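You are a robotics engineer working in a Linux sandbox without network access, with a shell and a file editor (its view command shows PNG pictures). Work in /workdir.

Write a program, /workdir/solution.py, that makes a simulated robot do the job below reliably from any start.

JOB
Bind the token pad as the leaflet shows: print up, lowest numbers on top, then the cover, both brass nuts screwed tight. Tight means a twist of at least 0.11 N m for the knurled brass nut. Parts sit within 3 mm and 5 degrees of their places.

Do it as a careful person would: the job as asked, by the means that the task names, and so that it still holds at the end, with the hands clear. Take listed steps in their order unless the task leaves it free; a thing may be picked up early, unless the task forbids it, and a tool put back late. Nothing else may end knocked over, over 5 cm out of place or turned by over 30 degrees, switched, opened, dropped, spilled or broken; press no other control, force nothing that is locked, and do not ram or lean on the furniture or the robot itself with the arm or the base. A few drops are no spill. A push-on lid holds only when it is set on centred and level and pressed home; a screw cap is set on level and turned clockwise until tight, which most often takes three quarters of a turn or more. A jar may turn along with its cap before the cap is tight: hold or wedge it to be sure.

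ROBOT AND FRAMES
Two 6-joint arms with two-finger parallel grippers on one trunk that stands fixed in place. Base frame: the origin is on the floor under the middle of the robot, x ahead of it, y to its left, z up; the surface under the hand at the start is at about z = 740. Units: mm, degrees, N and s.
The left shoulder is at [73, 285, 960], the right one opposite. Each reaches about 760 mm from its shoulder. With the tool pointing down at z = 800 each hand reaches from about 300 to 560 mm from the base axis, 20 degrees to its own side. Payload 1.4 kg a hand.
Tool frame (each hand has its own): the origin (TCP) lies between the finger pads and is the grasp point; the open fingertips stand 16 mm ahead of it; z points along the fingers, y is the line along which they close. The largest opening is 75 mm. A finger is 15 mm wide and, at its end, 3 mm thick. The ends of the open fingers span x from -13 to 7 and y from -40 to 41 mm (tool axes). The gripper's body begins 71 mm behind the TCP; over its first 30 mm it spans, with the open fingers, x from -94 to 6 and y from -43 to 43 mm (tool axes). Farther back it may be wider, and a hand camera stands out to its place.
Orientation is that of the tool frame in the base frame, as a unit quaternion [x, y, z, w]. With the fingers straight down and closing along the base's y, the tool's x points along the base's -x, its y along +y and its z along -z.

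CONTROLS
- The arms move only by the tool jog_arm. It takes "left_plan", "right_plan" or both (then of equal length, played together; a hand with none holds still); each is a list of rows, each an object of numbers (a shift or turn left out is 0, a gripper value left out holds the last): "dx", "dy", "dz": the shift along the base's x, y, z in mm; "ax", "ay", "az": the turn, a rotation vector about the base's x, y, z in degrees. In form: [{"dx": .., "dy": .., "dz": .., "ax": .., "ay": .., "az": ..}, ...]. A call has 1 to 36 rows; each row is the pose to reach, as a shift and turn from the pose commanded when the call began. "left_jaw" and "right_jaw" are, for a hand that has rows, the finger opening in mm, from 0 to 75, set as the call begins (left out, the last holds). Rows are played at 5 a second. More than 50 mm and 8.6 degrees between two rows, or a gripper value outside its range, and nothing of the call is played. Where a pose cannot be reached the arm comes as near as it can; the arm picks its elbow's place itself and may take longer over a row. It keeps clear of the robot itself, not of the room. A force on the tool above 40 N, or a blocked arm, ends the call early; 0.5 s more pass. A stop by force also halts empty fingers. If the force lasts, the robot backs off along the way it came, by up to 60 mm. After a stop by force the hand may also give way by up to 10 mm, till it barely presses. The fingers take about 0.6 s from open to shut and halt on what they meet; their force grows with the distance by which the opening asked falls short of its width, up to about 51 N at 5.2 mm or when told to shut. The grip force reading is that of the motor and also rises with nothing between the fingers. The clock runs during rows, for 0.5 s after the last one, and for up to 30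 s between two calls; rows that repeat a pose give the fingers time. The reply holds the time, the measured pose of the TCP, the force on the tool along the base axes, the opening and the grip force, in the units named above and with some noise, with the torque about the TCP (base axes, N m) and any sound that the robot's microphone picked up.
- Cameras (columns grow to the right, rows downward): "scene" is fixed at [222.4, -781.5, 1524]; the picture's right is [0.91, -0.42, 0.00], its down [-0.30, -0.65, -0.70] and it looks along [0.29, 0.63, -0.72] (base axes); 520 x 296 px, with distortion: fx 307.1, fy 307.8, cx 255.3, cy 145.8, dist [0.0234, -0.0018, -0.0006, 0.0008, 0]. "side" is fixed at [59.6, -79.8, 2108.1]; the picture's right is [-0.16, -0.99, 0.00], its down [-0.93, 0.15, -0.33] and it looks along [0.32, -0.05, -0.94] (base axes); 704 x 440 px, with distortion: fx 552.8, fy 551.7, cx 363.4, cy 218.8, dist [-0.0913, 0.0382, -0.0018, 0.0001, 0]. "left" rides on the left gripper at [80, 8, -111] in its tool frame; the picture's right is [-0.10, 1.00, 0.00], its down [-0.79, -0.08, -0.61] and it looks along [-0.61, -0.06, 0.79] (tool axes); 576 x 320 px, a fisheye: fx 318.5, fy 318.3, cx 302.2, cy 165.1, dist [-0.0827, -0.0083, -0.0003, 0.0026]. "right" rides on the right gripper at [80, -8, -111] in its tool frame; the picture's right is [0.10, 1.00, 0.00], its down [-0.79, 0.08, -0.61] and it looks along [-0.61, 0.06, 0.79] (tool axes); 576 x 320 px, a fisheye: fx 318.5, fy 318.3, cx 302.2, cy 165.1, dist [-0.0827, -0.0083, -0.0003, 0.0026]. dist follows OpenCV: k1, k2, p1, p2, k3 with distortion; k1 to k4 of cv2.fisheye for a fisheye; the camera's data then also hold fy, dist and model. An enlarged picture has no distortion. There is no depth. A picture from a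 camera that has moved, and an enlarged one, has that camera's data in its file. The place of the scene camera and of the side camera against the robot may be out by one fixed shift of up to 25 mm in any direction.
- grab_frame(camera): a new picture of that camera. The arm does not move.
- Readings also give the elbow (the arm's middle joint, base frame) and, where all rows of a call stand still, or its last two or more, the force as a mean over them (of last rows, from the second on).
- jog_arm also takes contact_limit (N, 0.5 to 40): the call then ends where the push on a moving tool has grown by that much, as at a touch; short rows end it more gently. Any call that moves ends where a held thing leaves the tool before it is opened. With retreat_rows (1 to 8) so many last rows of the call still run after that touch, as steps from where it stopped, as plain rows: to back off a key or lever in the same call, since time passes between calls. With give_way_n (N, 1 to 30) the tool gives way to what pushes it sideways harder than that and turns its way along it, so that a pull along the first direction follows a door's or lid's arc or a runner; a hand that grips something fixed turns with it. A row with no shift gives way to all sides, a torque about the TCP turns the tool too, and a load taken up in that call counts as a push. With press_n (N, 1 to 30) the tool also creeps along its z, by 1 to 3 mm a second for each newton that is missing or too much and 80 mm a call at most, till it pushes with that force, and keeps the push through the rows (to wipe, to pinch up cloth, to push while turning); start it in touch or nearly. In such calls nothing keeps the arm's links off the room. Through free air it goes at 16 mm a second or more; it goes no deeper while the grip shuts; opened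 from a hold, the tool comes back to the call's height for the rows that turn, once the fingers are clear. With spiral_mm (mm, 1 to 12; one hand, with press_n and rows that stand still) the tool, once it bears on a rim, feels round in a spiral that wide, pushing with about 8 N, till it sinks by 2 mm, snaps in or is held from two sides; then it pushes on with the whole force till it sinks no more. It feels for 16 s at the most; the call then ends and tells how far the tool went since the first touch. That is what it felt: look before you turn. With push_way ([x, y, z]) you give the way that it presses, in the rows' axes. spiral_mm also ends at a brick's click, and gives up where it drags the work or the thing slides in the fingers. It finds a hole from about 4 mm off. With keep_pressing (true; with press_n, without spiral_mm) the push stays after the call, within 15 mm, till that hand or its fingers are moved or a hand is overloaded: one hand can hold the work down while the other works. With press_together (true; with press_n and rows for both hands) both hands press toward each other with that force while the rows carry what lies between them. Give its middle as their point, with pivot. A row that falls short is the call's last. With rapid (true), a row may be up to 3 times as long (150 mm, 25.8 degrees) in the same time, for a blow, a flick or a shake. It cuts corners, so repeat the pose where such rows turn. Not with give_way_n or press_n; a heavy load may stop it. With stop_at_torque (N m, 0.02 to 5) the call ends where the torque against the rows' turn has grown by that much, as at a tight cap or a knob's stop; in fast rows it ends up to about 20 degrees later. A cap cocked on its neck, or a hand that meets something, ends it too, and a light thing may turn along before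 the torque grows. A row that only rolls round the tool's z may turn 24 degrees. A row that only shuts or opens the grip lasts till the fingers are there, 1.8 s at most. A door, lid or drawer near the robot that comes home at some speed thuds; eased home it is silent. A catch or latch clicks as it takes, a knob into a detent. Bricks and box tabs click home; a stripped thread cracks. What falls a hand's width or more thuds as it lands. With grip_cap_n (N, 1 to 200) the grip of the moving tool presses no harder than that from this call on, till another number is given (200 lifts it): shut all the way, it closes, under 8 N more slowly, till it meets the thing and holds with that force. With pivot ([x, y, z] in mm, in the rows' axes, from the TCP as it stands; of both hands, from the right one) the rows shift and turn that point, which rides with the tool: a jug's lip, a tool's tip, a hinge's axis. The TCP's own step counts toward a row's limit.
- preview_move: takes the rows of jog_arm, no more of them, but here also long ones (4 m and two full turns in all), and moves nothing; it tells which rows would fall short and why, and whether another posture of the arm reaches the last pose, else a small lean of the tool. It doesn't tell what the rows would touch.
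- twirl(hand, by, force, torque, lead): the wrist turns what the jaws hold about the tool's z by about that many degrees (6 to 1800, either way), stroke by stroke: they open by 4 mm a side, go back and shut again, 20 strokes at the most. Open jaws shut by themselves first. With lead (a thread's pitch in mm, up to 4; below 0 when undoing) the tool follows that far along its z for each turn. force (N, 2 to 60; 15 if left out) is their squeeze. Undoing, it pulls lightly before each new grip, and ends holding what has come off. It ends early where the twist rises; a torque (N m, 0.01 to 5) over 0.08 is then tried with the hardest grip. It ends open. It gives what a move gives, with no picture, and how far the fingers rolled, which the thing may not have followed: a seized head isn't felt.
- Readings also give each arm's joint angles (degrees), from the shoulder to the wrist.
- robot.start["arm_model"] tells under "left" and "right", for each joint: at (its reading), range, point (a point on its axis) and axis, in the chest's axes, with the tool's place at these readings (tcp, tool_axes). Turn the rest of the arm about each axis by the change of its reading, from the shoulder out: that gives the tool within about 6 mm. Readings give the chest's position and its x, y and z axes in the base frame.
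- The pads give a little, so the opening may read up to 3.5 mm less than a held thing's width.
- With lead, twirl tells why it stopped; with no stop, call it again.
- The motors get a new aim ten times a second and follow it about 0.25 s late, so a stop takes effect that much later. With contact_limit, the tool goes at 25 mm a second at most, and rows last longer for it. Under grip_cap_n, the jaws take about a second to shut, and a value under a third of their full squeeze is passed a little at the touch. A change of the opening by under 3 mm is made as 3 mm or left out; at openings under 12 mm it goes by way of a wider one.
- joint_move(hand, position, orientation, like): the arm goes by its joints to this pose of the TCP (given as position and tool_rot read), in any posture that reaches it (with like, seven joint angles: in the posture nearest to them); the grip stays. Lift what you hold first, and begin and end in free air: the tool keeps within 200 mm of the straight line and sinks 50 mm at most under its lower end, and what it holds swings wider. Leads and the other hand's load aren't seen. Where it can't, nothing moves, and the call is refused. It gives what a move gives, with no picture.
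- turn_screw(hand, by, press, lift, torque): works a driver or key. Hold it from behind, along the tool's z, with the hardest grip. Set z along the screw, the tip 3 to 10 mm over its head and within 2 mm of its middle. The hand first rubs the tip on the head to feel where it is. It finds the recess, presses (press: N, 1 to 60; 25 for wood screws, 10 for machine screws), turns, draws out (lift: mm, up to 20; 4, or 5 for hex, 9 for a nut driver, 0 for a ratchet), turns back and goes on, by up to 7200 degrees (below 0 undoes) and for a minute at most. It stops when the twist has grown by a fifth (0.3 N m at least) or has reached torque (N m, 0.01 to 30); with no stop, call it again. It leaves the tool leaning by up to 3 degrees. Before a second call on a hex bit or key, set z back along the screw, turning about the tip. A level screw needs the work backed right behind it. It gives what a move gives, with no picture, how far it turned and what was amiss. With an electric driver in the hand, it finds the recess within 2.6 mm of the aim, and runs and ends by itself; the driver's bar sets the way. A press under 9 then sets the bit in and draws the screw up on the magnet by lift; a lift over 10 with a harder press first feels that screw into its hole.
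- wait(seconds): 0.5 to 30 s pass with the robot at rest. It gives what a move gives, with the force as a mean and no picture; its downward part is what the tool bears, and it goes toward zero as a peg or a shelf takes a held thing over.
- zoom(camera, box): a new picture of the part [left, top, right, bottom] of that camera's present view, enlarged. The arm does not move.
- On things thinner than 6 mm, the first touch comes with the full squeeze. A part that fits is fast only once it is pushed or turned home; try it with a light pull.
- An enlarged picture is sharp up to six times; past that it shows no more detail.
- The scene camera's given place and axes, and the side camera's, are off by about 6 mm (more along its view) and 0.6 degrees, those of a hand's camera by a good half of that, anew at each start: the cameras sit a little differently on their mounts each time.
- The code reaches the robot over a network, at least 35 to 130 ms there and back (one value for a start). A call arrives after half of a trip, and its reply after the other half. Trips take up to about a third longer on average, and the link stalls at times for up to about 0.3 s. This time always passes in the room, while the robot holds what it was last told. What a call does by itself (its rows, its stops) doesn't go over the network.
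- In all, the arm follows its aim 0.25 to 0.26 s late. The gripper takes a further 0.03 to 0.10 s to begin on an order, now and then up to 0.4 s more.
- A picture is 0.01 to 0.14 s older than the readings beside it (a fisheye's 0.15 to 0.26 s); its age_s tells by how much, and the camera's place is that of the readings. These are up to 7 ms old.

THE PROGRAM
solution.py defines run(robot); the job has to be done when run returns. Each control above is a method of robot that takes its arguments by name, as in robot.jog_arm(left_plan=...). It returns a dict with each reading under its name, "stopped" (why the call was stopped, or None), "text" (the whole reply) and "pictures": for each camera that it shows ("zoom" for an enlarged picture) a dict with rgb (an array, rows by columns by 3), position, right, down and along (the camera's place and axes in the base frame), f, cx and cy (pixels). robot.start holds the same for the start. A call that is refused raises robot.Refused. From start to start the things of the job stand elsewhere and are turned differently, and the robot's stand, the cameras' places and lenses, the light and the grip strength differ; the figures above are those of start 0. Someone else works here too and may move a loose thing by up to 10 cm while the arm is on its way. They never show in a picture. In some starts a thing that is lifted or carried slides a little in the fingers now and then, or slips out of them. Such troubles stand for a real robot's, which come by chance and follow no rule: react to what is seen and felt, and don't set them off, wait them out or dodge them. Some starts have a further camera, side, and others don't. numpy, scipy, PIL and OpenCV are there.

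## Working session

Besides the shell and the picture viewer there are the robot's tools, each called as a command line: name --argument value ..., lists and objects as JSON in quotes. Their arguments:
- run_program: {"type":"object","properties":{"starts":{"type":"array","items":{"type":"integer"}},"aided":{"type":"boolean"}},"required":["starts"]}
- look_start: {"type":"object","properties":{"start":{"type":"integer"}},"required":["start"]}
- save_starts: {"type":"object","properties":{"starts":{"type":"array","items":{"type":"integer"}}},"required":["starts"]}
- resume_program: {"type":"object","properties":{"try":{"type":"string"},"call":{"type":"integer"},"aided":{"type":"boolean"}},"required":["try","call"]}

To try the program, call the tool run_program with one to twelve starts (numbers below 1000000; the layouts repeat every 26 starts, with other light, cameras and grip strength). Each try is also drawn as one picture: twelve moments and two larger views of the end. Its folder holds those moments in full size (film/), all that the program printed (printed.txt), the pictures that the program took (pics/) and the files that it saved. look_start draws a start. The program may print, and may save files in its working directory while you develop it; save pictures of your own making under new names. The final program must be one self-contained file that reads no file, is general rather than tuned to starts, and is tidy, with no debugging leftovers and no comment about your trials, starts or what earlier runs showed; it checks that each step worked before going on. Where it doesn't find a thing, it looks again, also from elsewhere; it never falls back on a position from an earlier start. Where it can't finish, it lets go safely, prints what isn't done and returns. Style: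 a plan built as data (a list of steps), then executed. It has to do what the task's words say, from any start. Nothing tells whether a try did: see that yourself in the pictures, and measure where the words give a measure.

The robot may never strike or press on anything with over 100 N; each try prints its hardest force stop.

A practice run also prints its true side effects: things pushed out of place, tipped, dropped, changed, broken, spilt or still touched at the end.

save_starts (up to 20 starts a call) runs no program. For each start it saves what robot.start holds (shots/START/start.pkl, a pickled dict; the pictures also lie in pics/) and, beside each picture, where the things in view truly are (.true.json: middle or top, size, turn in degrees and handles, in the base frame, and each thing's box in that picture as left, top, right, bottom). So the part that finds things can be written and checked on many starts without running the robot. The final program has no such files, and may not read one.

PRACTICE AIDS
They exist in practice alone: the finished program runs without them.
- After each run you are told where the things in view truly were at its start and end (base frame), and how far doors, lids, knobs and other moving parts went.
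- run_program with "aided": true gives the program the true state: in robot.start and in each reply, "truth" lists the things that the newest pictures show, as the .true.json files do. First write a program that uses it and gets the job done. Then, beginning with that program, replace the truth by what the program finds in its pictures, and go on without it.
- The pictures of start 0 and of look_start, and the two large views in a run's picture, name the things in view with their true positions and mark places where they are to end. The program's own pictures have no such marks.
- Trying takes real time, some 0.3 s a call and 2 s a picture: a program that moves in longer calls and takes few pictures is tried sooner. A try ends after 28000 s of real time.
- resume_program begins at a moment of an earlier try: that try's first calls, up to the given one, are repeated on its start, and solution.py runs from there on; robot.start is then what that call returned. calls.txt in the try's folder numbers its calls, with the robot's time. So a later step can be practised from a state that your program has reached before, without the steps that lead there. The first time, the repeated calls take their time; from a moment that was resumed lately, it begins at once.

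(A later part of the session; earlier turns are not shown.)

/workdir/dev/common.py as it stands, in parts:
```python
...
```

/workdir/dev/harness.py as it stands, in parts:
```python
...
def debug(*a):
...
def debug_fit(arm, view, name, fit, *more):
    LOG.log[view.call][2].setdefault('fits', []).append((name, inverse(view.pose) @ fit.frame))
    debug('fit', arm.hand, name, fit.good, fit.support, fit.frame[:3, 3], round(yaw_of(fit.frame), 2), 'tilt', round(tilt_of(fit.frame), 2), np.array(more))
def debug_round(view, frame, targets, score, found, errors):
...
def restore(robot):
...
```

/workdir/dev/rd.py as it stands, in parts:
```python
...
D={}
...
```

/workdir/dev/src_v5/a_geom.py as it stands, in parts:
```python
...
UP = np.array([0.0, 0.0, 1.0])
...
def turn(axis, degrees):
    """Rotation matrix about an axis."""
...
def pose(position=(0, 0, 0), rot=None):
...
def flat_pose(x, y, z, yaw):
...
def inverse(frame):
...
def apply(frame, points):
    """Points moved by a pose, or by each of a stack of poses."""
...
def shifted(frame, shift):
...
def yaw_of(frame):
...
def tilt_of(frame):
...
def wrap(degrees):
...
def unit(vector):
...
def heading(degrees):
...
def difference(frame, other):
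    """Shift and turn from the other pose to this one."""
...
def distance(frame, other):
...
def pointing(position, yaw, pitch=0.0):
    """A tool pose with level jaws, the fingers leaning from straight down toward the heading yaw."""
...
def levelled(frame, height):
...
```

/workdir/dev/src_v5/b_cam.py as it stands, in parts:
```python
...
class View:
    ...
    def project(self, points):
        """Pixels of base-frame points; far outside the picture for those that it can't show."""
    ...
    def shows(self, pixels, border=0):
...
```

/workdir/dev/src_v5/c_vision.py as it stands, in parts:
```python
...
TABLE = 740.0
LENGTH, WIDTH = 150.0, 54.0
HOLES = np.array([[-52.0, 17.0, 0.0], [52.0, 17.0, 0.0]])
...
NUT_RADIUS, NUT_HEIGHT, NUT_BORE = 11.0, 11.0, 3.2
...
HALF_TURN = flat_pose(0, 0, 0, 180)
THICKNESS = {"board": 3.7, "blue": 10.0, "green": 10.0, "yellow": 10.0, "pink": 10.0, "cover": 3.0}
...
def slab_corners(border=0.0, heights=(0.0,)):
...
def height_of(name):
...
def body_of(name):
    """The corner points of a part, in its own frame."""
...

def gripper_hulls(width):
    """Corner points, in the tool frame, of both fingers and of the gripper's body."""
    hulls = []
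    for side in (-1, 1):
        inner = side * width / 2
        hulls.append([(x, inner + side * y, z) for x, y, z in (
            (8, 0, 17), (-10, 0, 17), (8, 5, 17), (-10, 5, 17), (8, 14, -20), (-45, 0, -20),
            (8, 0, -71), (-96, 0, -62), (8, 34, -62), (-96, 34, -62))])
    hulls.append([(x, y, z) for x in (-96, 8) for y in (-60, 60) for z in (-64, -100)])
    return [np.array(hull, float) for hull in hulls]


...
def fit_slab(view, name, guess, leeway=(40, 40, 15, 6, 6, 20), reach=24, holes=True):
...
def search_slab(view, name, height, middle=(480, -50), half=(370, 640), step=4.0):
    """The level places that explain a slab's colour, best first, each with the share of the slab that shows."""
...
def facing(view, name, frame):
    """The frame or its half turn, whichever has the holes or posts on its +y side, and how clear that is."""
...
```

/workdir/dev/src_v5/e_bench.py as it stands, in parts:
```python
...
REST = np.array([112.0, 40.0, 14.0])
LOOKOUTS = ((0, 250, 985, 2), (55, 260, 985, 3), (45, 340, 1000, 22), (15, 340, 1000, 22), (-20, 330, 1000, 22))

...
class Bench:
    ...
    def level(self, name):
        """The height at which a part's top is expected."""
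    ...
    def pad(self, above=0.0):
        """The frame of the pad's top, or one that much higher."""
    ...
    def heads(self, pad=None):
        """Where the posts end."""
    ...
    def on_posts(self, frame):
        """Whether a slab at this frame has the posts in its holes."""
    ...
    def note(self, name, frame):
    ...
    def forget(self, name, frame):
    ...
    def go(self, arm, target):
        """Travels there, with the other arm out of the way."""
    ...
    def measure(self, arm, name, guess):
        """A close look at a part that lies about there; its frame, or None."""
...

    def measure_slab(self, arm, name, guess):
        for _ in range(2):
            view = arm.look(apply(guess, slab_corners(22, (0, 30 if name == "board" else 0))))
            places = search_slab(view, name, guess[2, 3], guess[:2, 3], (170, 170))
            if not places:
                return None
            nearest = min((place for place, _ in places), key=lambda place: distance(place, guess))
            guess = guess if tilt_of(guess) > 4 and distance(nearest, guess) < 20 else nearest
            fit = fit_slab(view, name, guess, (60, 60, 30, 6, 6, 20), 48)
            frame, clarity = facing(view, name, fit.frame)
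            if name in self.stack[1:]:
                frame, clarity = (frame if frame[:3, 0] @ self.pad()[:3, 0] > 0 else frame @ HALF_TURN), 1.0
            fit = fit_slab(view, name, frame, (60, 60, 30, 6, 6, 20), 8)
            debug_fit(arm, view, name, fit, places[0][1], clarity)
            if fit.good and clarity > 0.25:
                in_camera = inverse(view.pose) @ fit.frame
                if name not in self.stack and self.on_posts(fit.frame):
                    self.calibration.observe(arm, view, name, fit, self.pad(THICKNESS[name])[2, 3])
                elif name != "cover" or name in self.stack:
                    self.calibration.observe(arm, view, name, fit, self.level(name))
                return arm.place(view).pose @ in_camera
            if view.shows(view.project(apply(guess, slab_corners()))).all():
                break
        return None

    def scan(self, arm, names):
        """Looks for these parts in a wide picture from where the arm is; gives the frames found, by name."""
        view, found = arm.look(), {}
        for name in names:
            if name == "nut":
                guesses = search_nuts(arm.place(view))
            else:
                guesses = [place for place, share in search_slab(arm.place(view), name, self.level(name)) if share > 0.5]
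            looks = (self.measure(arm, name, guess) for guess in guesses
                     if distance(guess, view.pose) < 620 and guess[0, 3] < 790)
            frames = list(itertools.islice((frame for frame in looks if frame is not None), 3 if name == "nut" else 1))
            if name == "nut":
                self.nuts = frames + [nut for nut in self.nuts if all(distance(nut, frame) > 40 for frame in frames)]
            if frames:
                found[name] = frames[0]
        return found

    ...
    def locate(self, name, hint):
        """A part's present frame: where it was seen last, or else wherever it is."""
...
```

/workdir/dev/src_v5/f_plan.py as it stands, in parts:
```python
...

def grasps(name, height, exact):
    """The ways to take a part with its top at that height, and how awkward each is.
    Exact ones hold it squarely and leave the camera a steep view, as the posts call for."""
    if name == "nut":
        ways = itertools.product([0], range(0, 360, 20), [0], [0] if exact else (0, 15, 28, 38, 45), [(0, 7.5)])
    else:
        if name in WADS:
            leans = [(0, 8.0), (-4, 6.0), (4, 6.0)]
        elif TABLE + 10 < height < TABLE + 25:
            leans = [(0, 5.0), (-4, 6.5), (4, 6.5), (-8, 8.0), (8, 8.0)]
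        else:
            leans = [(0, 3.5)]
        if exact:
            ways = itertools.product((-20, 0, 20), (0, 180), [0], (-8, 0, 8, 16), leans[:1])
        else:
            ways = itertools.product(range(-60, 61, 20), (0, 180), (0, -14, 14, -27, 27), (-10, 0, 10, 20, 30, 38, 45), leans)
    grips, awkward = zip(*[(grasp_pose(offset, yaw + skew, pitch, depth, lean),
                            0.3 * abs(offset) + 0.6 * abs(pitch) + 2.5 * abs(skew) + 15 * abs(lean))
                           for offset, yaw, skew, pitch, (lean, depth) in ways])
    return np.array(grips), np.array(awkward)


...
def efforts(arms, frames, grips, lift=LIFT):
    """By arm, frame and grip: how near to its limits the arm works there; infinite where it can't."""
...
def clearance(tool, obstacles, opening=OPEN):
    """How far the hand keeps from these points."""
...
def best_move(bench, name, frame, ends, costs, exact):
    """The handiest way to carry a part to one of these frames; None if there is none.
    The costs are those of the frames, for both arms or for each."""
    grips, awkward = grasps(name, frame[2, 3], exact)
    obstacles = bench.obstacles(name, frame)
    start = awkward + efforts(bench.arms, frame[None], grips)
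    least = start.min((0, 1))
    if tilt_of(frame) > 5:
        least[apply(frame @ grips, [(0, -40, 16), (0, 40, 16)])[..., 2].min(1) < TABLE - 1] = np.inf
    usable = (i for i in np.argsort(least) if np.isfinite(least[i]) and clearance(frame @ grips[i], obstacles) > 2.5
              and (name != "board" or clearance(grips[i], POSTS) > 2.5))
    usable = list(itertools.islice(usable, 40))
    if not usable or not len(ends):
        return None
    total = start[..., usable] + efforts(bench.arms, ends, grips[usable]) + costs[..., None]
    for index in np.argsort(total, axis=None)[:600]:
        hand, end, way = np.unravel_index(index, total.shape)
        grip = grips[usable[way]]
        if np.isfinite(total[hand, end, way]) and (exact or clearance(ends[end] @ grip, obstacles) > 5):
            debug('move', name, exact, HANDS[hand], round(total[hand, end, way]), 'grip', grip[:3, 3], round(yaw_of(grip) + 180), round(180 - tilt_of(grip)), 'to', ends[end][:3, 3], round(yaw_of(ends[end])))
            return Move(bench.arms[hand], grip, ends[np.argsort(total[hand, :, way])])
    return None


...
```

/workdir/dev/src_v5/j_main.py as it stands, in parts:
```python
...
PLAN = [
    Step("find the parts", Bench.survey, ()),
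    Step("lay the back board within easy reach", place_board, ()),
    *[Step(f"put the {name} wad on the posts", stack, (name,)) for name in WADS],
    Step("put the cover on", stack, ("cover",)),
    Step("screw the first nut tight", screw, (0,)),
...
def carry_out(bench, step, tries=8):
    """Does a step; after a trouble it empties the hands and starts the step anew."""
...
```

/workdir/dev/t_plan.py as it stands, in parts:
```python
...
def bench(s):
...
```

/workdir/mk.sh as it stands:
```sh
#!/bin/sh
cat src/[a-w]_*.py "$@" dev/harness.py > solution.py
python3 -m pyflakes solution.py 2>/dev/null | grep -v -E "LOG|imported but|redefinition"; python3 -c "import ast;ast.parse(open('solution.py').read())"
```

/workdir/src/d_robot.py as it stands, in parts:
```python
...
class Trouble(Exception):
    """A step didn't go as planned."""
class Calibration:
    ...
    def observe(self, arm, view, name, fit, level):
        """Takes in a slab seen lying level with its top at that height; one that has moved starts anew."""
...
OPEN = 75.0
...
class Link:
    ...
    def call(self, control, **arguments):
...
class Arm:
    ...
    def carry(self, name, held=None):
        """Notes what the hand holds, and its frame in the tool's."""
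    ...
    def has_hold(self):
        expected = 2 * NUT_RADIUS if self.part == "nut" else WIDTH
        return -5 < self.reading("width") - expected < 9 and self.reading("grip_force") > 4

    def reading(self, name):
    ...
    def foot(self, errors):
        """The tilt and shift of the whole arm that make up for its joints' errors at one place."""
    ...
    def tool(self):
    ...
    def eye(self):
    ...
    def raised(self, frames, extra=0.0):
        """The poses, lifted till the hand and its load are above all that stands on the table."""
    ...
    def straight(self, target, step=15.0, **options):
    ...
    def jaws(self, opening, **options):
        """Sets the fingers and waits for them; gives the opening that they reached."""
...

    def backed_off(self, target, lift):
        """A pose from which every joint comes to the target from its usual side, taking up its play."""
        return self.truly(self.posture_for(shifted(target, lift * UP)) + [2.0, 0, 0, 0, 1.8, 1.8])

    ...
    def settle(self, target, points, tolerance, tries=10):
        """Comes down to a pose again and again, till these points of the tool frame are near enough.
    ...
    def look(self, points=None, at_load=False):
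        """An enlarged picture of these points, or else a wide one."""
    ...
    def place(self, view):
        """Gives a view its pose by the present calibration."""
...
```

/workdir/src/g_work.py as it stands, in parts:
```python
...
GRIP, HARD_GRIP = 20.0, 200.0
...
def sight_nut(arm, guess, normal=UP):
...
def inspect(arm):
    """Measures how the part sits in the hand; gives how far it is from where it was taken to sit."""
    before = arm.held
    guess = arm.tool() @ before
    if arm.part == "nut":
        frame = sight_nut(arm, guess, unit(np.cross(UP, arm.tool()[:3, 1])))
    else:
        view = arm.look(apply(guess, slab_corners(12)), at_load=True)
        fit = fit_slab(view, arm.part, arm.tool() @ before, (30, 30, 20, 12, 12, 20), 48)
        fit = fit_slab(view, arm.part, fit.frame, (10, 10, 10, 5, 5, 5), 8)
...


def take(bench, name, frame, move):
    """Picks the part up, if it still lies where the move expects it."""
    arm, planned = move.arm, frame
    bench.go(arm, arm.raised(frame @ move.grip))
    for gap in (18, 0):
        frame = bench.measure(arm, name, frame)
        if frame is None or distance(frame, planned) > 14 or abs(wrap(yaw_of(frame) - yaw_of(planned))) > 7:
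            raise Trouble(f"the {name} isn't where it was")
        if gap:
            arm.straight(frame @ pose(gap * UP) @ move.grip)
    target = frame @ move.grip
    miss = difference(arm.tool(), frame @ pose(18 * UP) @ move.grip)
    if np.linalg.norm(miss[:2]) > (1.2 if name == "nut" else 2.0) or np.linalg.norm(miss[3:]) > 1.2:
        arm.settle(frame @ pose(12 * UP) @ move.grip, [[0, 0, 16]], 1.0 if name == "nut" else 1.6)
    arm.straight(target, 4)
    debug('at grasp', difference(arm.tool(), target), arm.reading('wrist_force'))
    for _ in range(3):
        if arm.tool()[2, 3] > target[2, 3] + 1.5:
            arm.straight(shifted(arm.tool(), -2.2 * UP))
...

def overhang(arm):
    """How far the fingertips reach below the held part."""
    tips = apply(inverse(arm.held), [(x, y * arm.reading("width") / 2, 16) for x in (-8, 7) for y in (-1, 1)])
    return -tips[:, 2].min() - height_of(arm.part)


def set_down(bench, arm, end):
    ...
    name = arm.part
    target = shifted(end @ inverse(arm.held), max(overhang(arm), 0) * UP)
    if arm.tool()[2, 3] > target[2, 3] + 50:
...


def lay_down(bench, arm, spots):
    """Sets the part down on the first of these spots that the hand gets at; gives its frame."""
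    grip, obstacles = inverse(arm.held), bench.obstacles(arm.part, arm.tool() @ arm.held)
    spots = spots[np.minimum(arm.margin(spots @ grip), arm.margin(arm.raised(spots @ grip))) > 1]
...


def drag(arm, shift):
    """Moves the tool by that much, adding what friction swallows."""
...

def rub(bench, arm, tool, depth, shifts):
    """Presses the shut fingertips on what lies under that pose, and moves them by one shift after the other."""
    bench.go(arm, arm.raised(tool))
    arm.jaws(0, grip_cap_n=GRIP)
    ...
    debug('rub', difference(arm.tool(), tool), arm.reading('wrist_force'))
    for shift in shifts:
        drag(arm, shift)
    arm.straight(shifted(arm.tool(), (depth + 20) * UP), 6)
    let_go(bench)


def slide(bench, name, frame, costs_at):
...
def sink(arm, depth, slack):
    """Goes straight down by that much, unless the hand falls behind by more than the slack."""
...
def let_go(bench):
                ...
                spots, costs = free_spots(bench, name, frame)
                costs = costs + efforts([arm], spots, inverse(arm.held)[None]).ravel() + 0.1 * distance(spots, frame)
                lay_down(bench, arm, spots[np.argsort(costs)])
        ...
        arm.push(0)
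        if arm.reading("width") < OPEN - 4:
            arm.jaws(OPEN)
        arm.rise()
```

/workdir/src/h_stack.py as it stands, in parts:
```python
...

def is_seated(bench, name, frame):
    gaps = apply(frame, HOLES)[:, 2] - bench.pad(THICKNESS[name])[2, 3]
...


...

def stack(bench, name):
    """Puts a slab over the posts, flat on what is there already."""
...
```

```bash
cd /workdir && python3 - <<'E'
def sub(f,a,b):
    s=open(f).read(); assert s.count(a)==1,(f,a,s.count(a)); open(f,'w').write(s.replace(a,b))
s=open('src/e_bench.py').read()
i=s.index('    def measure_slab('); j=s.index('    def scan(')
s=s[:i]+'''    def fit_lying(self, view, name, guess, rise, lean):
        """Fits a slab that lies near the guess, but that much higher and leaning so; None if it doesn't."""
        places = search_slab(view, name, TABLE + rise if rise else guess[2, 3], guess[:2, 3], (170, 170))
        if not places:
            return None
        start = min((place for place, _ in places), key=lambda place: distance(place, guess))
        if not rise and tilt_of(guess) > 4 and distance(start, guess) < 20:
            start = guess
        leeway = (60, 60, 30, *((20, 20) if rise else (6, 6)), 20)
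        frame = fit_slab(view, name, start @ pose(rot=turn((1, 0, 0), lean)), leeway, 48).frame
        frame, clarity = facing(view, name, frame)
        if name in self.stack[1:]:
            frame, clarity = (frame if frame[:3, 0] @ self.pad()[:3, 0] > 0 else frame @ HALF_TURN), 1.0
        fit = fit_slab(view, name, frame, leeway, 8)
        debug_fit(self, view, name, fit, rise, lean, clarity)
        sunk = apply(fit.frame, body_of(name))[:, 2].min() < TABLE - 12
        return fit if fit.good and clarity > 0.25 and not sunk else None

    def measure_slab(self, arm, name, guess):
        for _ in range(2):
            view, fit = arm.look(apply(guess, slab_corners(22, (0, 30 if name == "board" else 0)))), None
            for rise, lean in [(0, 0)] + ([] if name in self.stack else PROPPED):
                other = self.fit_lying(view, name, guess, rise, lean)
                if other and (not fit or other.support.sum() > fit.support.sum() + 0.5):
                    fit = other
                if fit and fit.support.sum() > 4:
                    break
            if fit:
                in_camera = inverse(view.pose) @ fit.frame
                if name not in self.stack and self.on_posts(fit.frame):
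                    self.calibration.observe(arm, view, name, fit, self.pad(THICKNESS[name])[2, 3])
                elif name != "cover" or name in self.stack:
                    self.calibration.observe(arm, view, name, fit, self.level(name))
                return arm.place(view).pose @ in_camera
            places = [place for place, _ in search_slab(view, name, guess[2, 3], guess[:2, 3], (170, 170))]
            guess = min(places, key=lambda place: distance(place, guess), default=None)
            if guess is None or view.shows(view.project(apply(guess, slab_corners()))).all():
                break
        return None

'''+s[j:]
s=s.replace('''LOOKOUTS = (''','''PROPPED = [(45, 0), (45, 30), (45, -30), (25, 0), (35, 55), (35, -55)]     # rise and lean of a slab that fell on the pad
LOOKOUTS = (''')
open('src/e_bench.py','w').write(s)
sub('dev/harness.py',"debug('fit', arm.hand, name,","debug('fit', name,")
E
cat > dev/x22.py <<'E'


def run(robot):
    b = restore(robot)
    name = NAME
    arm = b.arms[int(np.argmin([a.reading('width') for a in b.arms]))]
    shift = b.pad()[:3, :3] @ np.array(SHIFT)
    if np.any(SHIFT): arm.straight(shifted(arm.tool(), shift), 5)
    held = levelled(shifted(b.pad(), shift), TABLE + height_of(name))
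    arm.jaws(OPEN)
    r = b.link.call('wait', seconds=1.0)
    b.note(name, held)
    arm.rise()
    try:
        frame = b.locate(name, held)
        debug('FOUND', difference(inverse(b.pad()) @ frame, np.eye(4)))
    except Trouble as t:
        debug('NOT FOUND')
    r = robot.grab_frame(camera='scene')
    debug('TRUTH', [(t['name'][:6], t['centre'], t['yaw'], t['tilt']) for t in r['truth'] if name in t['name'] or 'board' in t['name']])
    if GO: carry_out(b, PLAN[GO], 4)
E
cat > drop.sh <<'E'
#!/bin/sh
# drop.sh run tag name dx,dy,dz step
printf "\nNAME, SHIFT, GO = '$3', ($4), $5\n" > dev/xp.py
./rs.sh $1 $2 dev/xp.py dev/x22.py
E
chmod +x drop.sh; grep -E "RESULT|CHECKPOINT" runs/047_start40/dbg.txt | cut -c1-60; grep -B5 RESULT runs/047_start40/dbg.txt | grep inhand | cut -c1-20 | tr '\n' ' '
```

```text
85 CHECKPOINT parts0 85
113 CHECKPOINT back1 113
169 RESULT blue PASS [22.18 21.22] [ 1.8  0.3 -1.5]
178 CHECKPOINT blue2 178
217 RESULT green PASS [19.65 19.81] [ 1.7  0.6 -0.3]
226 CHECKPOINT green3 226
259 RESULT yellow PASS [22.2  20.45] [ 1.5  1.3 -0.5]
269 CHECKPOINT yellow4 269
328 RESULT pink PASS [19.93 19.72] [ 1.3  0.1 -1.2]
336 CHECKPOINT pink5 336
395 RESULT cover PASS [4.71 4.76] [-1.   0.8  1.4]
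415 CHECKPOINT cover6 415
450 RESULT nut [ 1.01 -0.16  1.81] [0.2 1.5 3.4]
628 CHECKPOINT first7 628
666 RESULT nut [ 0.19 -0.45  2.1 ] [0.1 1.9 5. ]
843 CHECKPOINT second8 843
845 CHECKPOINT hands9 845
166 inhand [-0.08 -0 169 inhand [-0.02 -0 214 inhand [-0.22  0 217 inhand [ 0.27 -0 256 inhand [-0.27  0 259 inhand [ 0.18 -0 325 inhand [ 0.15  0 328 inhand [ 0.05 -0 392 inhand [ 0.11  0 395 inhand [ 0.12 -0 449 inhand [-0.06  0 665 inhand [-0.1  -0 
```

```bash
cd /workdir && python3 - <<'E'
def sub(f,a,b):
    s=open(f).read(); assert s.count(a)==1,(f,a,s.count(a)); open(f,'w').write(s.replace(a,b))
sub('src/f_plan.py','''def grasps(name, height, exact):''','''def is_propped(frame):
    """Whether a slab leans steeply, with one long edge on the posts."""
    return abs(frame[2, 1]) > np.sin(np.radians(16))


def righted(name, frame):
    """The frame that the hand goes by: a propped slab is handled like a level one at its lower edge."""
    if not is_propped(frame):
        return frame
    edge = frame[2, 3] - abs(frame[2, 1]) * WIDTH / 2
    return flat_pose(*apply(frame, -height_of(name) / 2 * UP)[:2], edge + 1 + height_of(name) / 3, yaw_of(frame))


def grasps(name, height, exact):''')
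sub('src/f_plan.py','''    grips, awkward = grasps(name, frame[2, 3], exact)
    obstacles = bench.obstacles(name, frame)
''','''    if exact and is_propped(frame):
        return None
    frame = righted(name, frame)
    grips, awkward = grasps(name, frame[2, 3], exact)
    obstacles = bench.obstacles(name, frame)
''')
sub('src/g_work.py','''    arm, planned = move.arm, frame
    bench.go(arm, arm.raised(frame @ move.grip))
    for gap in (18, 0):
        frame = bench.measure(arm, name, frame)
        if frame is None or distance(frame, planned) > 14 or abs(wrap(yaw_of(frame) - yaw_of(planned))) > 7:
            raise Trouble(f"the {name} isn't where it was")
        if gap:
            arm.straight(frame @ pose(gap * UP) @ move.grip)
    target = frame @ move.grip
    miss = difference(arm.tool(), frame @ pose(18 * UP) @ move.grip)
    if np.linalg.norm(miss[:2]) > (1.2 if name == "nut" else 2.0) or np.linalg.norm(miss[3:]) > 1.2:
        arm.settle(frame @ pose(12 * UP) @ move.grip, [[0, 0, 16]], 1.0 if name == "nut" else 1.6)
''','''    arm, planned = move.arm, frame

    def over(gap):
        return righted(name, frame) @ pose(gap * UP) @ move.grip

    bench.go(arm, arm.raised(over(0)))
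    for gap in (18, 0):
        frame = bench.measure(arm, name, frame)
        if frame is None or distance(frame, planned) > 14 or np.linalg.norm(difference(frame, planned)[3:]) > 8:
            raise Trouble(f"the {name} isn't where it was")
        if gap:
            arm.straight(over(gap))
    target, miss = over(0), difference(arm.tool(), over(18))
    if np.linalg.norm(miss[:2]) > (1.2 if name == "nut" else 2.0) or np.linalg.norm(miss[3:]) > 1.2:
        arm.settle(over(12), [[0, 0, 16]], 1.0 if name == "nut" else 1.6)
''')
sub('src/g_work.py','''def overhang(arm):
    """How far the fingertips reach below the held part."""
    tips = apply(inverse(arm.held), [''','''def grip_of(arm):
    """The tool in the frame of the part that it holds."""
    return inverse(righted(arm.part, arm.tool() @ arm.held)) @ arm.tool()


def overhang(arm):
    """How far the fingertips reach below the held part."""
    tips = apply(grip_of(arm), [''')
sub('src/g_work.py','shifted(end @ inverse(arm.held), max','shifted(end @ grip_of(arm), max')
sub('src/g_work.py','grip, obstacles = inverse(arm.held), bench','grip, obstacles = grip_of(arm), bench')
sub('src/g_work.py','efforts([arm], spots, inverse(arm.held)[None])','efforts([arm], spots, grip_of(arm)[None])')
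sub('src/d_robot.py','''        expected = 2 * NUT_RADIUS if self.part == "nut" else WIDTH
''','''        lean = np.arcsin(abs(self.held[1, 2]))
        expected = 2 * NUT_RADIUS if self.part == "nut" else WIDTH * np.cos(lean) + THICKNESS[self.part] * np.sin(lean)
''')
sub('src/g_work.py','''def rub(bench, arm, tool, depth, shifts):
    """Presses the shut fingertips on what lies under that pose, and moves them by one shift after the other."""
''','''def rub(bench, arm, tool, depth, shifts, give=0.0):
    """Presses the shut fingertips on what lies under that pose, and moves them by one shift after the other.
    They follow it down as far as it may give way."""
''')
sub('src/g_work.py','''    for shift in shifts:
        drag(arm, shift)
''','''    for shift in shifts:
        while tool[2, 3] - give + 3 < arm.tool()[2, 3] and arm.reading("wrist_force")[2] < 4 and depth < give + 16:
            arm.straight(shifted(arm.tool(), -4 * UP), 2)
            depth += 4
        drag(arm, shift)
''')
s=open('src/h_stack.py').read()
i=s.index('def is_seated('); j=s.index('def stack(')
s=s[:i]+'''def seat_gap(bench, name, frame):
    """How far a slab's holes are above their place on the pad."""
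    return apply(frame, HOLES)[:, 2].max() - bench.pad(THICKNESS[name])[2, 3]


def is_seated(bench, name, frame):
    debug('seat', name, apply(frame, HOLES)[:, 2] - bench.pad(THICKNESS[name])[2, 3], tilt_of(frame), bench.on_posts(frame))
    return bench.on_posts(frame) and seat_gap(bench, name, frame) < 2.2 and tilt_of(frame) < 1.6


def rub_down(bench, name, frame):
    """Rubs a slab that hangs on the posts to and fro with the fingertips, so that it drops; gives its frame."""
    spot, give = apply(frame, (0, 9 if name == "cover" else 17, 0)), seat_gap(bench, name, frame)
    tools = np.array([pointing(spot + 16 * UP, yaw_of(frame) + yaw) for yaw in range(0, 360, 30)])
    tools = tools[[clearance(shifted(tool, -give * UP), bench.heads(), 0) > 4 for tool in tools]]
    costs = efforts(bench.arms, tools, np.eye(4)[None], 40)[..., 0]
    if not np.isfinite(costs).any():
        return frame
    hand, way = np.unravel_index(costs.argmin(), costs.shape)
    strokes = [3 * heading(yaw_of(frame) + yaw) for yaw in (90, 270, 0, 180, 90, 270)]
    rub(bench, bench.arms[hand], tools[way], 6, strokes, give)
    return bench.locate(name, frame)


def rubbed_flat(bench, name, frame):
    for _ in range(3):
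        if bench.on_posts(frame) and not is_propped(frame) and not is_seated(bench, name, frame):
            frame = rub_down(bench, name, frame)
    return frame


'''+s[j:]
open('src/h_stack.py','w').write(s)
E
cat > dev/x23.py <<'E'


def run(robot):
    b = restore(robot)
    b.note('yellow', levelled(b.pad(), 750))
    carry_out(b, PLAN[4], 4)
E
./rs.sh 047_start45 green3 dev/x23.py; sed -n 254,258p runs/047_start45/calls.txt
```

```text
runs/047_start45/ck_green3.pkl call 227
254 416.2 s jog_arm
255 418.4 s jog_arm
256 423.9 s jog_arm
257 425.1 s wait
258 425.2 s zoom
```

resume_program --try "047_start45" --call 258

```text
start 45: the program ran to its end; ended at 515 s after 45 calls; force stops 0; side effects: none; picture: runs/050_start45/film.png
truly, at the start (base frame, mm): back board middle [485.0, 65.0, 767.0], turned -132.0 degrees; blue token wad middle [615.0, 340.0, 745.0], turned -54.0 degrees; green token wad middle [364.0, -203.0, 745.0], turned -73.0 degrees; yellow token wad middle [404.0, 311.0, 745.0], turned -74.0 degrees; pink token wad middle [617.0, -106.0, 745.0], turned 44.0 degrees; red pad cover middle [635.0, 130.0, 755.0], turned -62.0 degrees; knurled brass nut middle [490.0, 337.0, 745.0], turned -36.0 degrees; knurled brass nut middle [254.0, 30.0, 745.0], turned -75.0 degrees
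truly, at the end (base frame, mm): back board middle [401.0, 87.0, 767.0], turned 60.0 degrees; blue token wad middle [401.0, 87.0, 749.0], turned 60.0 degrees; green token wad middle [401.0, 88.0, 759.0], turned 60.0 degrees; yellow token wad middle [398.0, 90.0, 791.0], turned 60.0 degrees; pink token wad middle [617.0, -106.0, 745.0], turned 44.0 degrees; red pad cover middle [635.0, 130.0, 755.0], turned -62.0 degrees; knurled brass nut middle [490.0, 337.0, 745.0], turned -36.0 degrees; knurled brass nut middle [254.0, 30.0, 745.0], turned -75.0 degrees; cover rest middle [635.0, 130.0, 747.0], turned -62.0 degrees; leaflet middle [822.0, 201.0, 873.0], turned -92.0 degrees
Trouble: the yellow slipped from the left hand
Trouble: the yellow isn't where it was
Trouble: the yellow isn't where it was
Trouble: the yellow isn't where it was
real 87 calls 45
```

```bash
cd /workdir && grep -v " cal " runs/050_start45/dbg.txt | cut -c1-170 | head -40; cd dev; python3 v2.py 050_start45 4 0.45 1.3
```

```text
3 fit yellow False [0.   0.04 0.91 0.   0.06 0.19] [406.15  65.69 748.46] -121.62 tilt 2.55 [0.   0.   0.03]
3 fit yellow False [0.12 0.   0.   0.86 0.   0.  ] [395.29  68.95 764.37] 58.33 tilt 2.25 [25.    0.    0.25]
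3 fit yellow False [0.   0.   0.93 0.82 0.25 0.5 ] [405.05  71.86 778.59] -120.53 tilt 37.6 [35.   55.    0.33]
3 fit yellow False [0.   0.   1.   0.2  0.06 0.  ] [399.84  83.72 772.45] 57.22 tilt 106.47 [ 35. -55.   0.]
5 fit yellow False [0.   0.17 0.95 0.   0.06 0.12] [406.4   66.04 749.49] -121.67 tilt 2.19 [0.   0.   0.06]
5 fit yellow False [0.29 0.   0.   0.89 0.   0.  ] [395.36  68.   763.93] 57.75 tilt 3.18 [25.    0.    0.11]
5 fit yellow False [0.   0.04 0.95 0.8  0.25 0.56] [405.18  71.88 778.45] -120.63 tilt 37.59 [35.   55.    0.31]
5 fit yellow False [0.   0.12 0.45 0.   0.31 0.06] [382.41  74.99 772.79] -121.2 tilt 61.74 [ 35. -55.   0.]
8 fit yellow False [0.08 0.42 0.   0.93 0.19 0.19] [418.25  70.77 734.35] 61.68 tilt 4.77 [0.   0.   0.28]
8 fit yellow True [1.   1.   0.98 0.93 1.   1.  ] [403.82  84.53 789.19] 59.93 tilt 38.53 [45.   0.   0.5]
8 seat yellow [25.98 26.18] 38.53346363402181 True
8 move yellow False left 7 grip [0. 0. 8.] 180 0 to [310. 180. 750.] -140
11 fit yellow True [1.   0.88 0.82 1.   1.   0.88] [404.35  83.93 788.22] 59.84 tilt 38.79 [0.   0.   0.56]
15 fit yellow True [1.   0.83 0.91 1.   1.   0.69] [404.27  83.96 788.4 ] 59.87 tilt 38.92 [0.   0.   0.58]
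16 at grasp [ 0.43 -0.08  1.58  0.26 -0.29  0.07] [ 0.2 -0.8  0.1]
18 shut [-0.44 -0.05 -2.53  0.15 -0.1  -0.1 ] 9.4 32.5
Trouble: the yellow slipped from the left hand
24 fit yellow True [0.08 0.04 0.43 1.   0.19 0.06] [436.89  57.44 727.97] 59.13 tilt 4.31 [0. 0. 0.]
24 fit yellow False [0.   0.04 0.14 1.   0.25 0.31] [412.31  76.01 775.2 ] 58.88 tilt 17.16 [45.  0.  0.]
24 fit yellow False [0.   0.04 0.11 0.95 0.12 0.25] [405.34  78.97 788.28] 62.18 tilt 22.38 [45. 30.  0.]
24 fit yellow False [0.   0.   0.14 0.98 0.31 0.44] [420.99  73.14 761.81] 60.49 tilt 14.36 [ 45. -30.   0.]
24 fit yellow False [0.   0.   0.23 1.   0.25 0.44] [421.63  71.01 759.45] 61.27 tilt 14.04 [25.  0.  0.]
24 fit yellow False [0.   0.   0.11 0.93 0.12 0.25] [403.55  83.33 794.02] 62.95 tilt 23.74 [35. 55.  0.]
24 fit yellow False [0.21 0.21 0.   0.91 0.   0.38] [408.37  69.01 756.2 ] -120.33 tilt 82.62 [ 35.   -55.     0.11]
26 fit yellow True [0.21 0.04 0.45 1.   0.19 0.12] [435.    56.69 729.73] 60.44 tilt 4.69 [0. 0. 0.]
26 fit yellow False [0.   0.   0.07 0.98 0.19 0.31] [410.09  76.83 779.08] 60.16 tilt 18.5 [45.  0.  0.]
26 fit yellow False [0.   0.   0.09 0.95 0.06 0.19] [403.21  80.66 791.85] 57.36 tilt 22.48 [45. 30.  0.]
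26 fit yellow False [0.   0.   0.14 1.   0.12 0.31] [419.66  70.22 761.68] 57.84 tilt 14.96 [ 45. -30.   0.]
26 fit yellow False [0.   0.   0.11 1.   0.12 0.31] [419.18  69.84 761.73] 57.24 tilt 14.68 [25.  0.  0.]
26 fit yellow False [0.   0.   0.09 0.05 0.56 0.81] [403.93  81.43 767.81] 57.91 tilt 55.39 [35. 55.  0.]
26 fit yellow False [0.17 0.21 0.84 0.02 0.12 0.19] [407.17  68.08 758.09] 61.15 tilt 81.42 [ 35. -55.   0.]
29 fit yellow False [0.04 0.83 0.5  0.84 0.25 0.  ] [442.98  57.38 707.89] 56.7 tilt 12.04 [0. 0. 0.]
29 fit yellow True [0.04 0.96 0.11 0.89 0.19 0.12] [405.5   84.04 790.2 ] 57.52 tilt 29.54 [45.  0.  0.]
29 fit yellow True [0.04 0.92 0.3  0.86 0.06 0.  ] [399.08  88.59 804.45] 57.58 tilt 32.47 [45. 30.  0.]
29 fit yellow False [0.04 0.12 0.07 0.02 0.62 0.  ] [403.04  83.24 781.62] 70.99 tilt 25.43 [ 45.   -30.     0.53]
29 fit yellow True [0.17 0.96 0.16 0.89 0.19 0.19] [415.67  76.79 768.07] 57.27 tilt 25.34 [25.  0.  0.]
29 fit yellow True [0.04 0.92 0.2  0.89 0.06 0.06] [401.23  87.07 799.89] 57.56 tilt 31.76 [35. 55.  0.]
29 fit yellow True [1.   0.92 0.98 0.84 0.5  0.75] [394.46  91.68 791.19] -120.21 tilt 90.24 [ 35.   -55.     0.44]
29 seat yellow [34.77 34.2 ] 90.23531914044324 False
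29 move yellow False left 6 grip [0. 0. 8.] 360 0 to [310. 180. 750.] 60
picture count differs 15 16
```

View /workdir/dev/t.png

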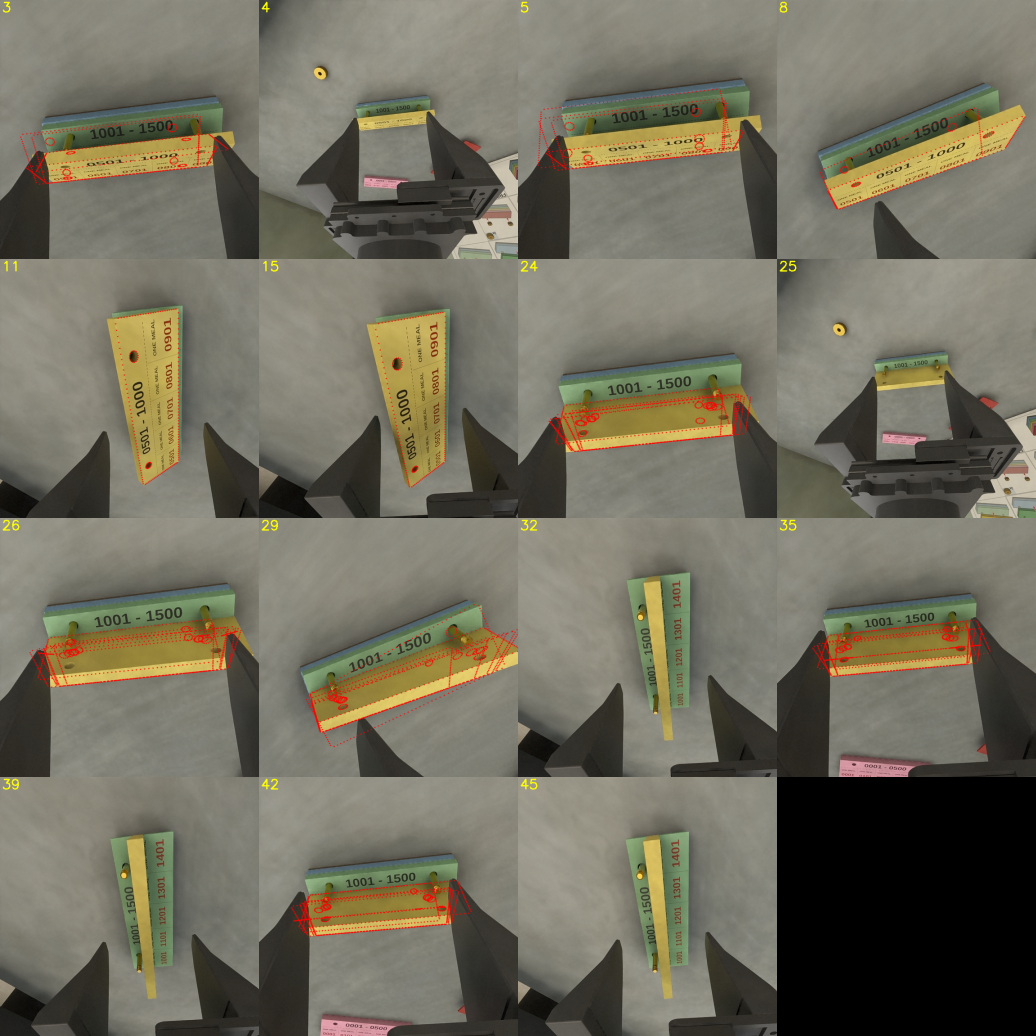

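```bash
cd /workdir && python3 - <<'E'
def sub(f,a,b):
    s=open(f).read(); assert s.count(a)==1,(f,a,s.count(a)); open(f,'w').write(s.replace(a,b))
sub('src/f_plan.py','''    edge = frame[2, 3] - abs(frame[2, 1]) * WIDTH / 2
    return flat_pose(*apply(frame, -height_of(name) / 2 * UP)[:2], edge + 1 + height_of(name) / 3, yaw_of(frame))
''','''    top = foot_of(name, frame) + height_of(name) + (2 if tilt_of(frame) < 50 else 10)
    return flat_pose(*apply(frame, -height_of(name) / 2 * UP)[:2], top, yaw_of(frame))
''')
sub('src/f_plan.py',"like a level one at its lower edge.","like a level one a little above its foot.")
sub('src/c_vision.py','''def gripper_hulls(width):''','''def foot_of(name, frame):
    """The height of a part's lowest point."""
    return apply(frame, body_of(name))[:, 2].min()


def gripper_hulls(width):''')
sub('src/e_bench.py','''        sunk = apply(fit.frame, body_of(name))[:, 2].min() < TABLE - 12
        return fit if fit.good and clarity > 0.25 and not sunk else None
''','''        if fit.good and clarity > 0.25 and foot_of(name, fit.frame) > TABLE - 12:
            return fit if not rise or fit.support.sum() > 3 else None
        return None
''')
s=open('src/g_work.py').read()
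i=s.index('def take('); j=s.index('def lay_down(')
s=s[:i]+'''def line_up(bench, name, frame, move):
    """Looks at the part from close by and brings the hand just above it; gives its frame."""
    arm, planned = move.arm, frame
    for gap in (18, 0):
        frame = bench.measure(arm, name, frame)
        if frame is None or distance(frame, planned) > 14 or abs(wrap(yaw_of(frame) - yaw_of(planned))) > 7:
            raise Trouble(f"the {name} isn't where it was")
        if gap:
            arm.straight(righted(name, frame) @ pose(gap * UP) @ move.grip)
    miss = difference(arm.tool(), righted(name, frame) @ pose(18 * UP) @ move.grip)
    if np.linalg.norm(miss[:2]) > (1.2 if name == "nut" else 2.0) or np.linalg.norm(miss[3:]) > 1.2:
        arm.settle(righted(name, frame) @ pose(12 * UP) @ move.grip, [[0, 0, 16]], 1.0 if name == "nut" else 1.6)
    return frame


def gripped(arm, name, frame, grip):
    """The frame of a part after the fingers have shut on it: they turn a slab square, and stand a propped one up."""
    if name == "nut":
        seen = sight_nut(arm, frame)
        return frame if seen is None else seen
    if not is_propped(frame):
        return frame @ pose(rot=turn(UP, 0.7 * wrap(2 * yaw_of(grip)) / 2))
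    diagonal = np.hypot(WIDTH, THICKNESS[name])
    lean = np.degrees(np.arccos(WIDTH / diagonal) + np.arccos(min(arm.reading("width") / diagonal, 1)))
    stood = righted(name, frame) @ pose(rot=turn((1, 0, 0), np.copysign(lean, frame[2, 1])))
    return shifted(stood, (foot_of(name, frame) - foot_of(name, stood)) * UP)


def take(bench, name, frame, move):
    """Picks the part up, if it still lies where the move expects it."""
    arm = move.arm
    bench.go(arm, arm.raised(righted(name, frame) @ move.grip))
    if tilt_of(frame) < 50:
        frame = line_up(bench, name, frame, move)
    target = righted(name, frame) @ move.grip
    arm.straight(target, 4)
    debug('at grasp', difference(arm.tool(), target), arm.reading('wrist_force'))
    for _ in range(3):
        if arm.tool()[2, 3] > target[2, 3] + 1.5:
            arm.straight(shifted(arm.tool(), -2.2 * UP))
    if arm.tool()[2, 3] > target[2, 3] + 3:
        raise Trouble(f"the fingers don't get down beside the {name}")
    arm.jaws(0, grip_cap_n=HARD_GRIP if name == "nut" else GRIP)
    debug('shut', difference(arm.tool(), target), arm.reading('width'), arm.reading('grip_force'))
    arm.carry(name, inverse(arm.tool()) @ gripped(arm, name, frame, move.grip))
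    bench.forget(name, frame)
    arm.straight(shifted(arm.tool(), 20 * UP), 5)
    arm.rise()
    inspect(arm)


def grip_of(arm):
    """The tool in the frame of the part that it holds."""
    return inverse(righted(arm.part, arm.tool() @ arm.held)) @ arm.tool()


def fingertips(arm):
    return np.array([(x, y * arm.reading("width") / 2, 16) for x in (-8, 7) for y in (-1, 1)])


def overhang(arm):
    """How far the fingertips reach below the held part."""
    return -apply(inverse(arm.held), fingertips(arm))[:, 2].min() - height_of(arm.part)


def set_down(bench, arm, end):
    """Lowers the part to that frame and lets it go; gives the frame at which it is then found.
    A slab that is held on edge is tipped onto its back."""
    name, target = arm.part, end @ grip_of(arm)
    lowest = apply(target, np.vstack([arm.load, fingertips(arm)]))[:, 2].min()
    target = shifted(target, (foot_of(name, end) - lowest) * UP)
    if arm.tool()[2, 3] > target[2, 3] + 50:
        arm.straight(shifted(target, 14 * UP), 10)
    if arm.tool()[2, 3] > target[2, 3] + 1:
        arm.straight(target, 3)
    debug('lowered', difference(arm.tool(), target), arm.reading('wrist_force'))
    sink(arm, arm.tool()[2, 3] - target[2, 3] + 0.5, 3)
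    frame = arm.tool() @ arm.held
    arm.carry(None)
    arm.jaws(OPEN)
    if tilt_of(frame) > 50:
        arm.straight(shifted(arm.tool(), (TABLE + 58 - arm.tool()[2, 3]) * UP), 7)
        arm.straight(shifted(arm.tool(), -55 * unit(frame[:3, 2] * [1, 1, 0])), 5)
    arm.straight(shifted(arm.tool(), 20 * UP), 7)
    arm.rise()
    bench.note(name, end)
    frame = bench.measure(arm, name, end)
    return bench.locate(name, end) if frame is None else frame


'''+s[j:]
s=s.replace('''    guess = arm.tool() @ before
    if arm.part == "nut":''','''    guess = arm.tool() @ before
    if tilt_of(guess) > 50:
        return None
    if arm.part == "nut":''')
open('src/g_work.py','w').write(s)
E
./rs.sh 047_start45 green3 dev/x23.py
```

```text
runs/047_start45/ck_green3.pkl call 227
```

resume_program --try "047_start45" --call 258

```text
start 45: the program ran to its end; ended at 580 s after 87 calls; force stops 1, the hardest at 40 N; side effects: none; picture: runs/051_start45/film.png
truly, at the start (base frame, mm): back board middle [485.0, 65.0, 767.0], turned -132.0 degrees; blue token wad middle [615.0, 340.0, 745.0], turned -54.0 degrees; green token wad middle [364.0, -203.0, 745.0], turned -73.0 degrees; yellow token wad middle [404.0, 311.0, 745.0], turned -74.0 degrees; pink token wad middle [617.0, -106.0, 745.0], turned 44.0 degrees; red pad cover middle [635.0, 130.0, 755.0], turned -62.0 degrees; knurled brass nut middle [490.0, 337.0, 745.0], turned -36.0 degrees; knurled brass nut middle [254.0, 30.0, 745.0], turned -75.0 degrees
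truly, at the end (base frame, mm): back board middle [401.0, 85.0, 767.0], turned 60.0 degrees; blue token wad middle [400.0, 85.0, 749.0], turned 60.0 degrees; green token wad middle [400.0, 86.0, 759.0], turned 60.0 degrees; yellow token wad middle [401.0, 85.0, 769.0], turned 60.0 degrees; pink token wad middle [617.0, -106.0, 745.0], turned 44.0 degrees; red pad cover middle [635.0, 130.0, 755.0], turned -62.0 degrees; knurled brass nut middle [490.0, 337.0, 745.0], turned -36.0 degrees; knurled brass nut middle [254.0, 30.0, 745.0], turned -75.0 degrees; cover rest middle [635.0, 130.0, 747.0], turned -62.0 degrees; leaflet middle [822.0, 201.0, 873.0], turned -92.0 degrees
Trouble: the fingers don't get down beside the yellow
real 151 calls 87
```

```bash
cd /workdir && grep -E "move|shut|lowered|seat|RESULT|Trouble|slide|rub" runs/051_start45/dbg.txt | cut -c1-150 | head -20
```

```text
8 seat yellow [26.27 26.38] 38.52617417873728 True
8 move yellow False left 7 grip [0. 0. 8.] 180 0 to [310. 180. 750.] -120
16 shut [-0.02  1.02 -2.06  0.57 -0.12 -0.19] 9.4 33.1
22 lowered [ 1.32 -0.11  5.08 -0.   -0.01  0.12] [-0.6  0.4  5.2]
30 move yellow True left 0 grip [0. 0. 8.] 180 0 to [401.44  86.26 773.7 ] 60
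Trouble: the fingers don't get down beside the yellow
46 seat yellow [-23.83 -23.88] 0.10884205252514849 False
46 move yellow True left 6 grip [20.  0.  8.] 180 0 to [401.44  86.26 773.7 ] 60
55 shut [-0.49  0.59 -1.25  0.3   0.11 -0.02] 53.5 15.9
78 RESULT yellow PASS [21.64 19.44] [ 0.8 -1.7 -0.1]
79 lowered [-0.24 -0.27  2.67 -0.26 -0.25 -0.03] [ 0.7  0.4 -0.3]
86 seat yellow [0.11 0.28] 0.16477019910856386 True
86 seat yellow [0.11 0.28] 0.16477019910856386 True
86 seat yellow [0.11 0.28] 0.16477019910856386 True
86 seat yellow [0.11 0.28] 0.16477019910856386 True
```

```bash
cd /workdir && sed -n '/^22 /,/^46 /p' runs/051_start45/dbg.txt | grep -v " cal " | cut -c1-170 | head -30; python3 dev/rd.py 051_start45 left 24 42 | cut -c1-200; cd dev;  python3 v2.py 051_start45 4 0.45 1.3 30-46
```

```text
22 lowered [ 1.32 -0.11  5.08 -0.   -0.01  0.12] [-0.6  0.4  5.2]
23 sink 5.6 [-0.    0.11 -0.13] [-1.7  0.3 10.4]
24 STOPPED stopped in row 1 (left hand): the force on the tool passed its limit at 40 N (the readings are from after the stop); the commanded pose is now the measured one
30 fit yellow True [1.   0.79 1.   0.73 1.   1.  ] [329.57 155.86 750.14] -140.24 tilt 0.2 [0.   0.   0.56]
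30 move yellow True left 0 grip [0. 0. 8.] 180 0 to [401.44  86.26 773.7 ] 60
33 fit yellow True [1. 1. 1. 1. 1. 1.] [329.81 156.08 749.97] -140.23 tilt 0.15 [0.   0.   0.61]
36 fit yellow True [1.   0.96 0.75 0.55 1.   1.  ] [329.61 156.3  750.2 ] -140.19 tilt 0.05 [0.   0.   0.58]
37 at grasp [-0.52 -0.28  7.86  0.1   0.12 -0.11] [-0.6  2.1  5.8]
Trouble: the fingers don't get down beside the yellow
46 fit yellow True [1.   0.79 1.   0.98 1.   1.  ] [333.28 151.38 749.98] -140.3 tilt 0.11 [0.   0.   0.64]
24 472.0 6 [309.7, 182.2, 757.0] 66.8 0.1 ['stops so far: 1, the hardest at 40 N', 'stopped in row 1 (left hand): the force on the tool passed its limit at 40 N (the readings are from after the stop);
25 474.5 7 [307.7, 186.2, 793.5] 48.8 0.1 ['stops so far: 1, the hardest at 40 N'] 
26 477.6 12 [346.1, 145.7, 797.2] 48.8 0.0 ['stops so far: 1, the hardest at 40 N'] 
27 479.2 4 [342.7, 146.3, 813.1] 48.8 0.1 ['stops so far: 1, the hardest at 40 N'] 
28 480.4 3 [342.5, 145.7, 833.7] 48.8 0.1 ['stops so far: 1, the hardest at 40 N'] 
31 484.1 8 [331.6, 159.3, 833.0] 48.8 0.2 ['stops so far: 1, the hardest at 40 N'] 
34 487.1 5 [329.9, 160.1, 774.7] 48.8 0.0 ['stops so far: 1, the hardest at 40 N'] 
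37 490.3 6 [328.6, 160.0, 765.4] 48.4 0.1 ['stops so far: 1, the hardest at 40 N'] 
38 491.4 2 [328.6, 160.1, 765.1] 48.4 0.0 ['stops so far: 1, the hardest at 40 N'] 
39 492.4 2 [328.6, 160.0, 765.3] 48.4 0.0 ['stops so far: 1, the hardest at 40 N'] 
40 493.4 2 [328.6, 160.0, 765.2] 48.4 0.1 ['stops so far: 1, the hardest at 40 N'] 
41 495.5 6 [329.1, 158.9, 755.7] 75.0 0.0 ['stops so far: 1, the hardest at 40 N'] 
picture count differs 20 21
```

View /workdir/dev/t.png

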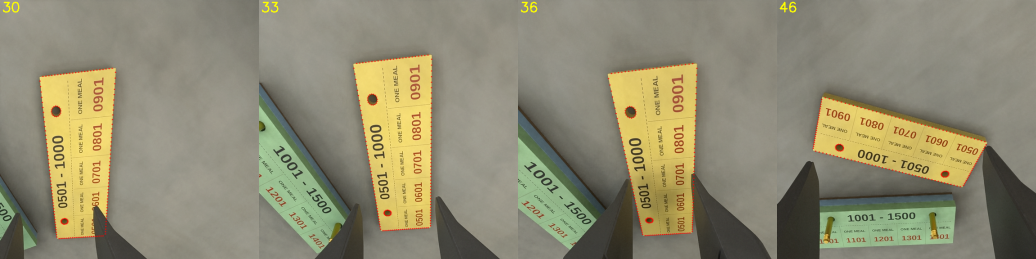

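```bash
cd /workdir && python3 - <<'E'
def sub(f,a,b):
    s=open(f).read(); assert s.count(a)==1,(f,a,s.count(a)); open(f,'w').write(s.replace(a,b))
sub('src/g_work.py','''    sink(arm, arm.tool()[2, 3] - target[2, 3] + 0.5, 3)
    frame = arm.tool() @ arm.held
''','''    frame = arm.tool() @ arm.held
    if not is_propped(frame):
        sink(arm, arm.tool()[2, 3] - target[2, 3] + 0.5, 3)
''')
sub('src/g_work.py','''    bench.go(arm, arm.raised(righted(name, frame) @ move.grip))
''','''    bench.go(arm, arm.raised(righted(name, frame) @ move.grip))
    arm.open()
''')
sub('src/g_work.py','''    arm.carry(None)
    arm.jaws(OPEN)
''','''    arm.open()
''')
sub('src/g_work.py','''        if arm.reading("width") < OPEN - 4:
            arm.jaws(OPEN)
''','''        arm.open()
''')
sub('src/d_robot.py','''    def backed_off(''','''    def open(self):
        self.carry(None)
        for _ in range(2):
            if self.reading("width") < OPEN - 4:
                self.jaws(OPEN)

    def backed_off(''')
E
sed -i "s/    arm.jaws(OPEN)/    arm.open()/" dev/x22.py; ./drop.sh 047_start40 back1 blue 0,0,0 2
```

```text
runs/047_start40/ck_back1.pkl call 113
```

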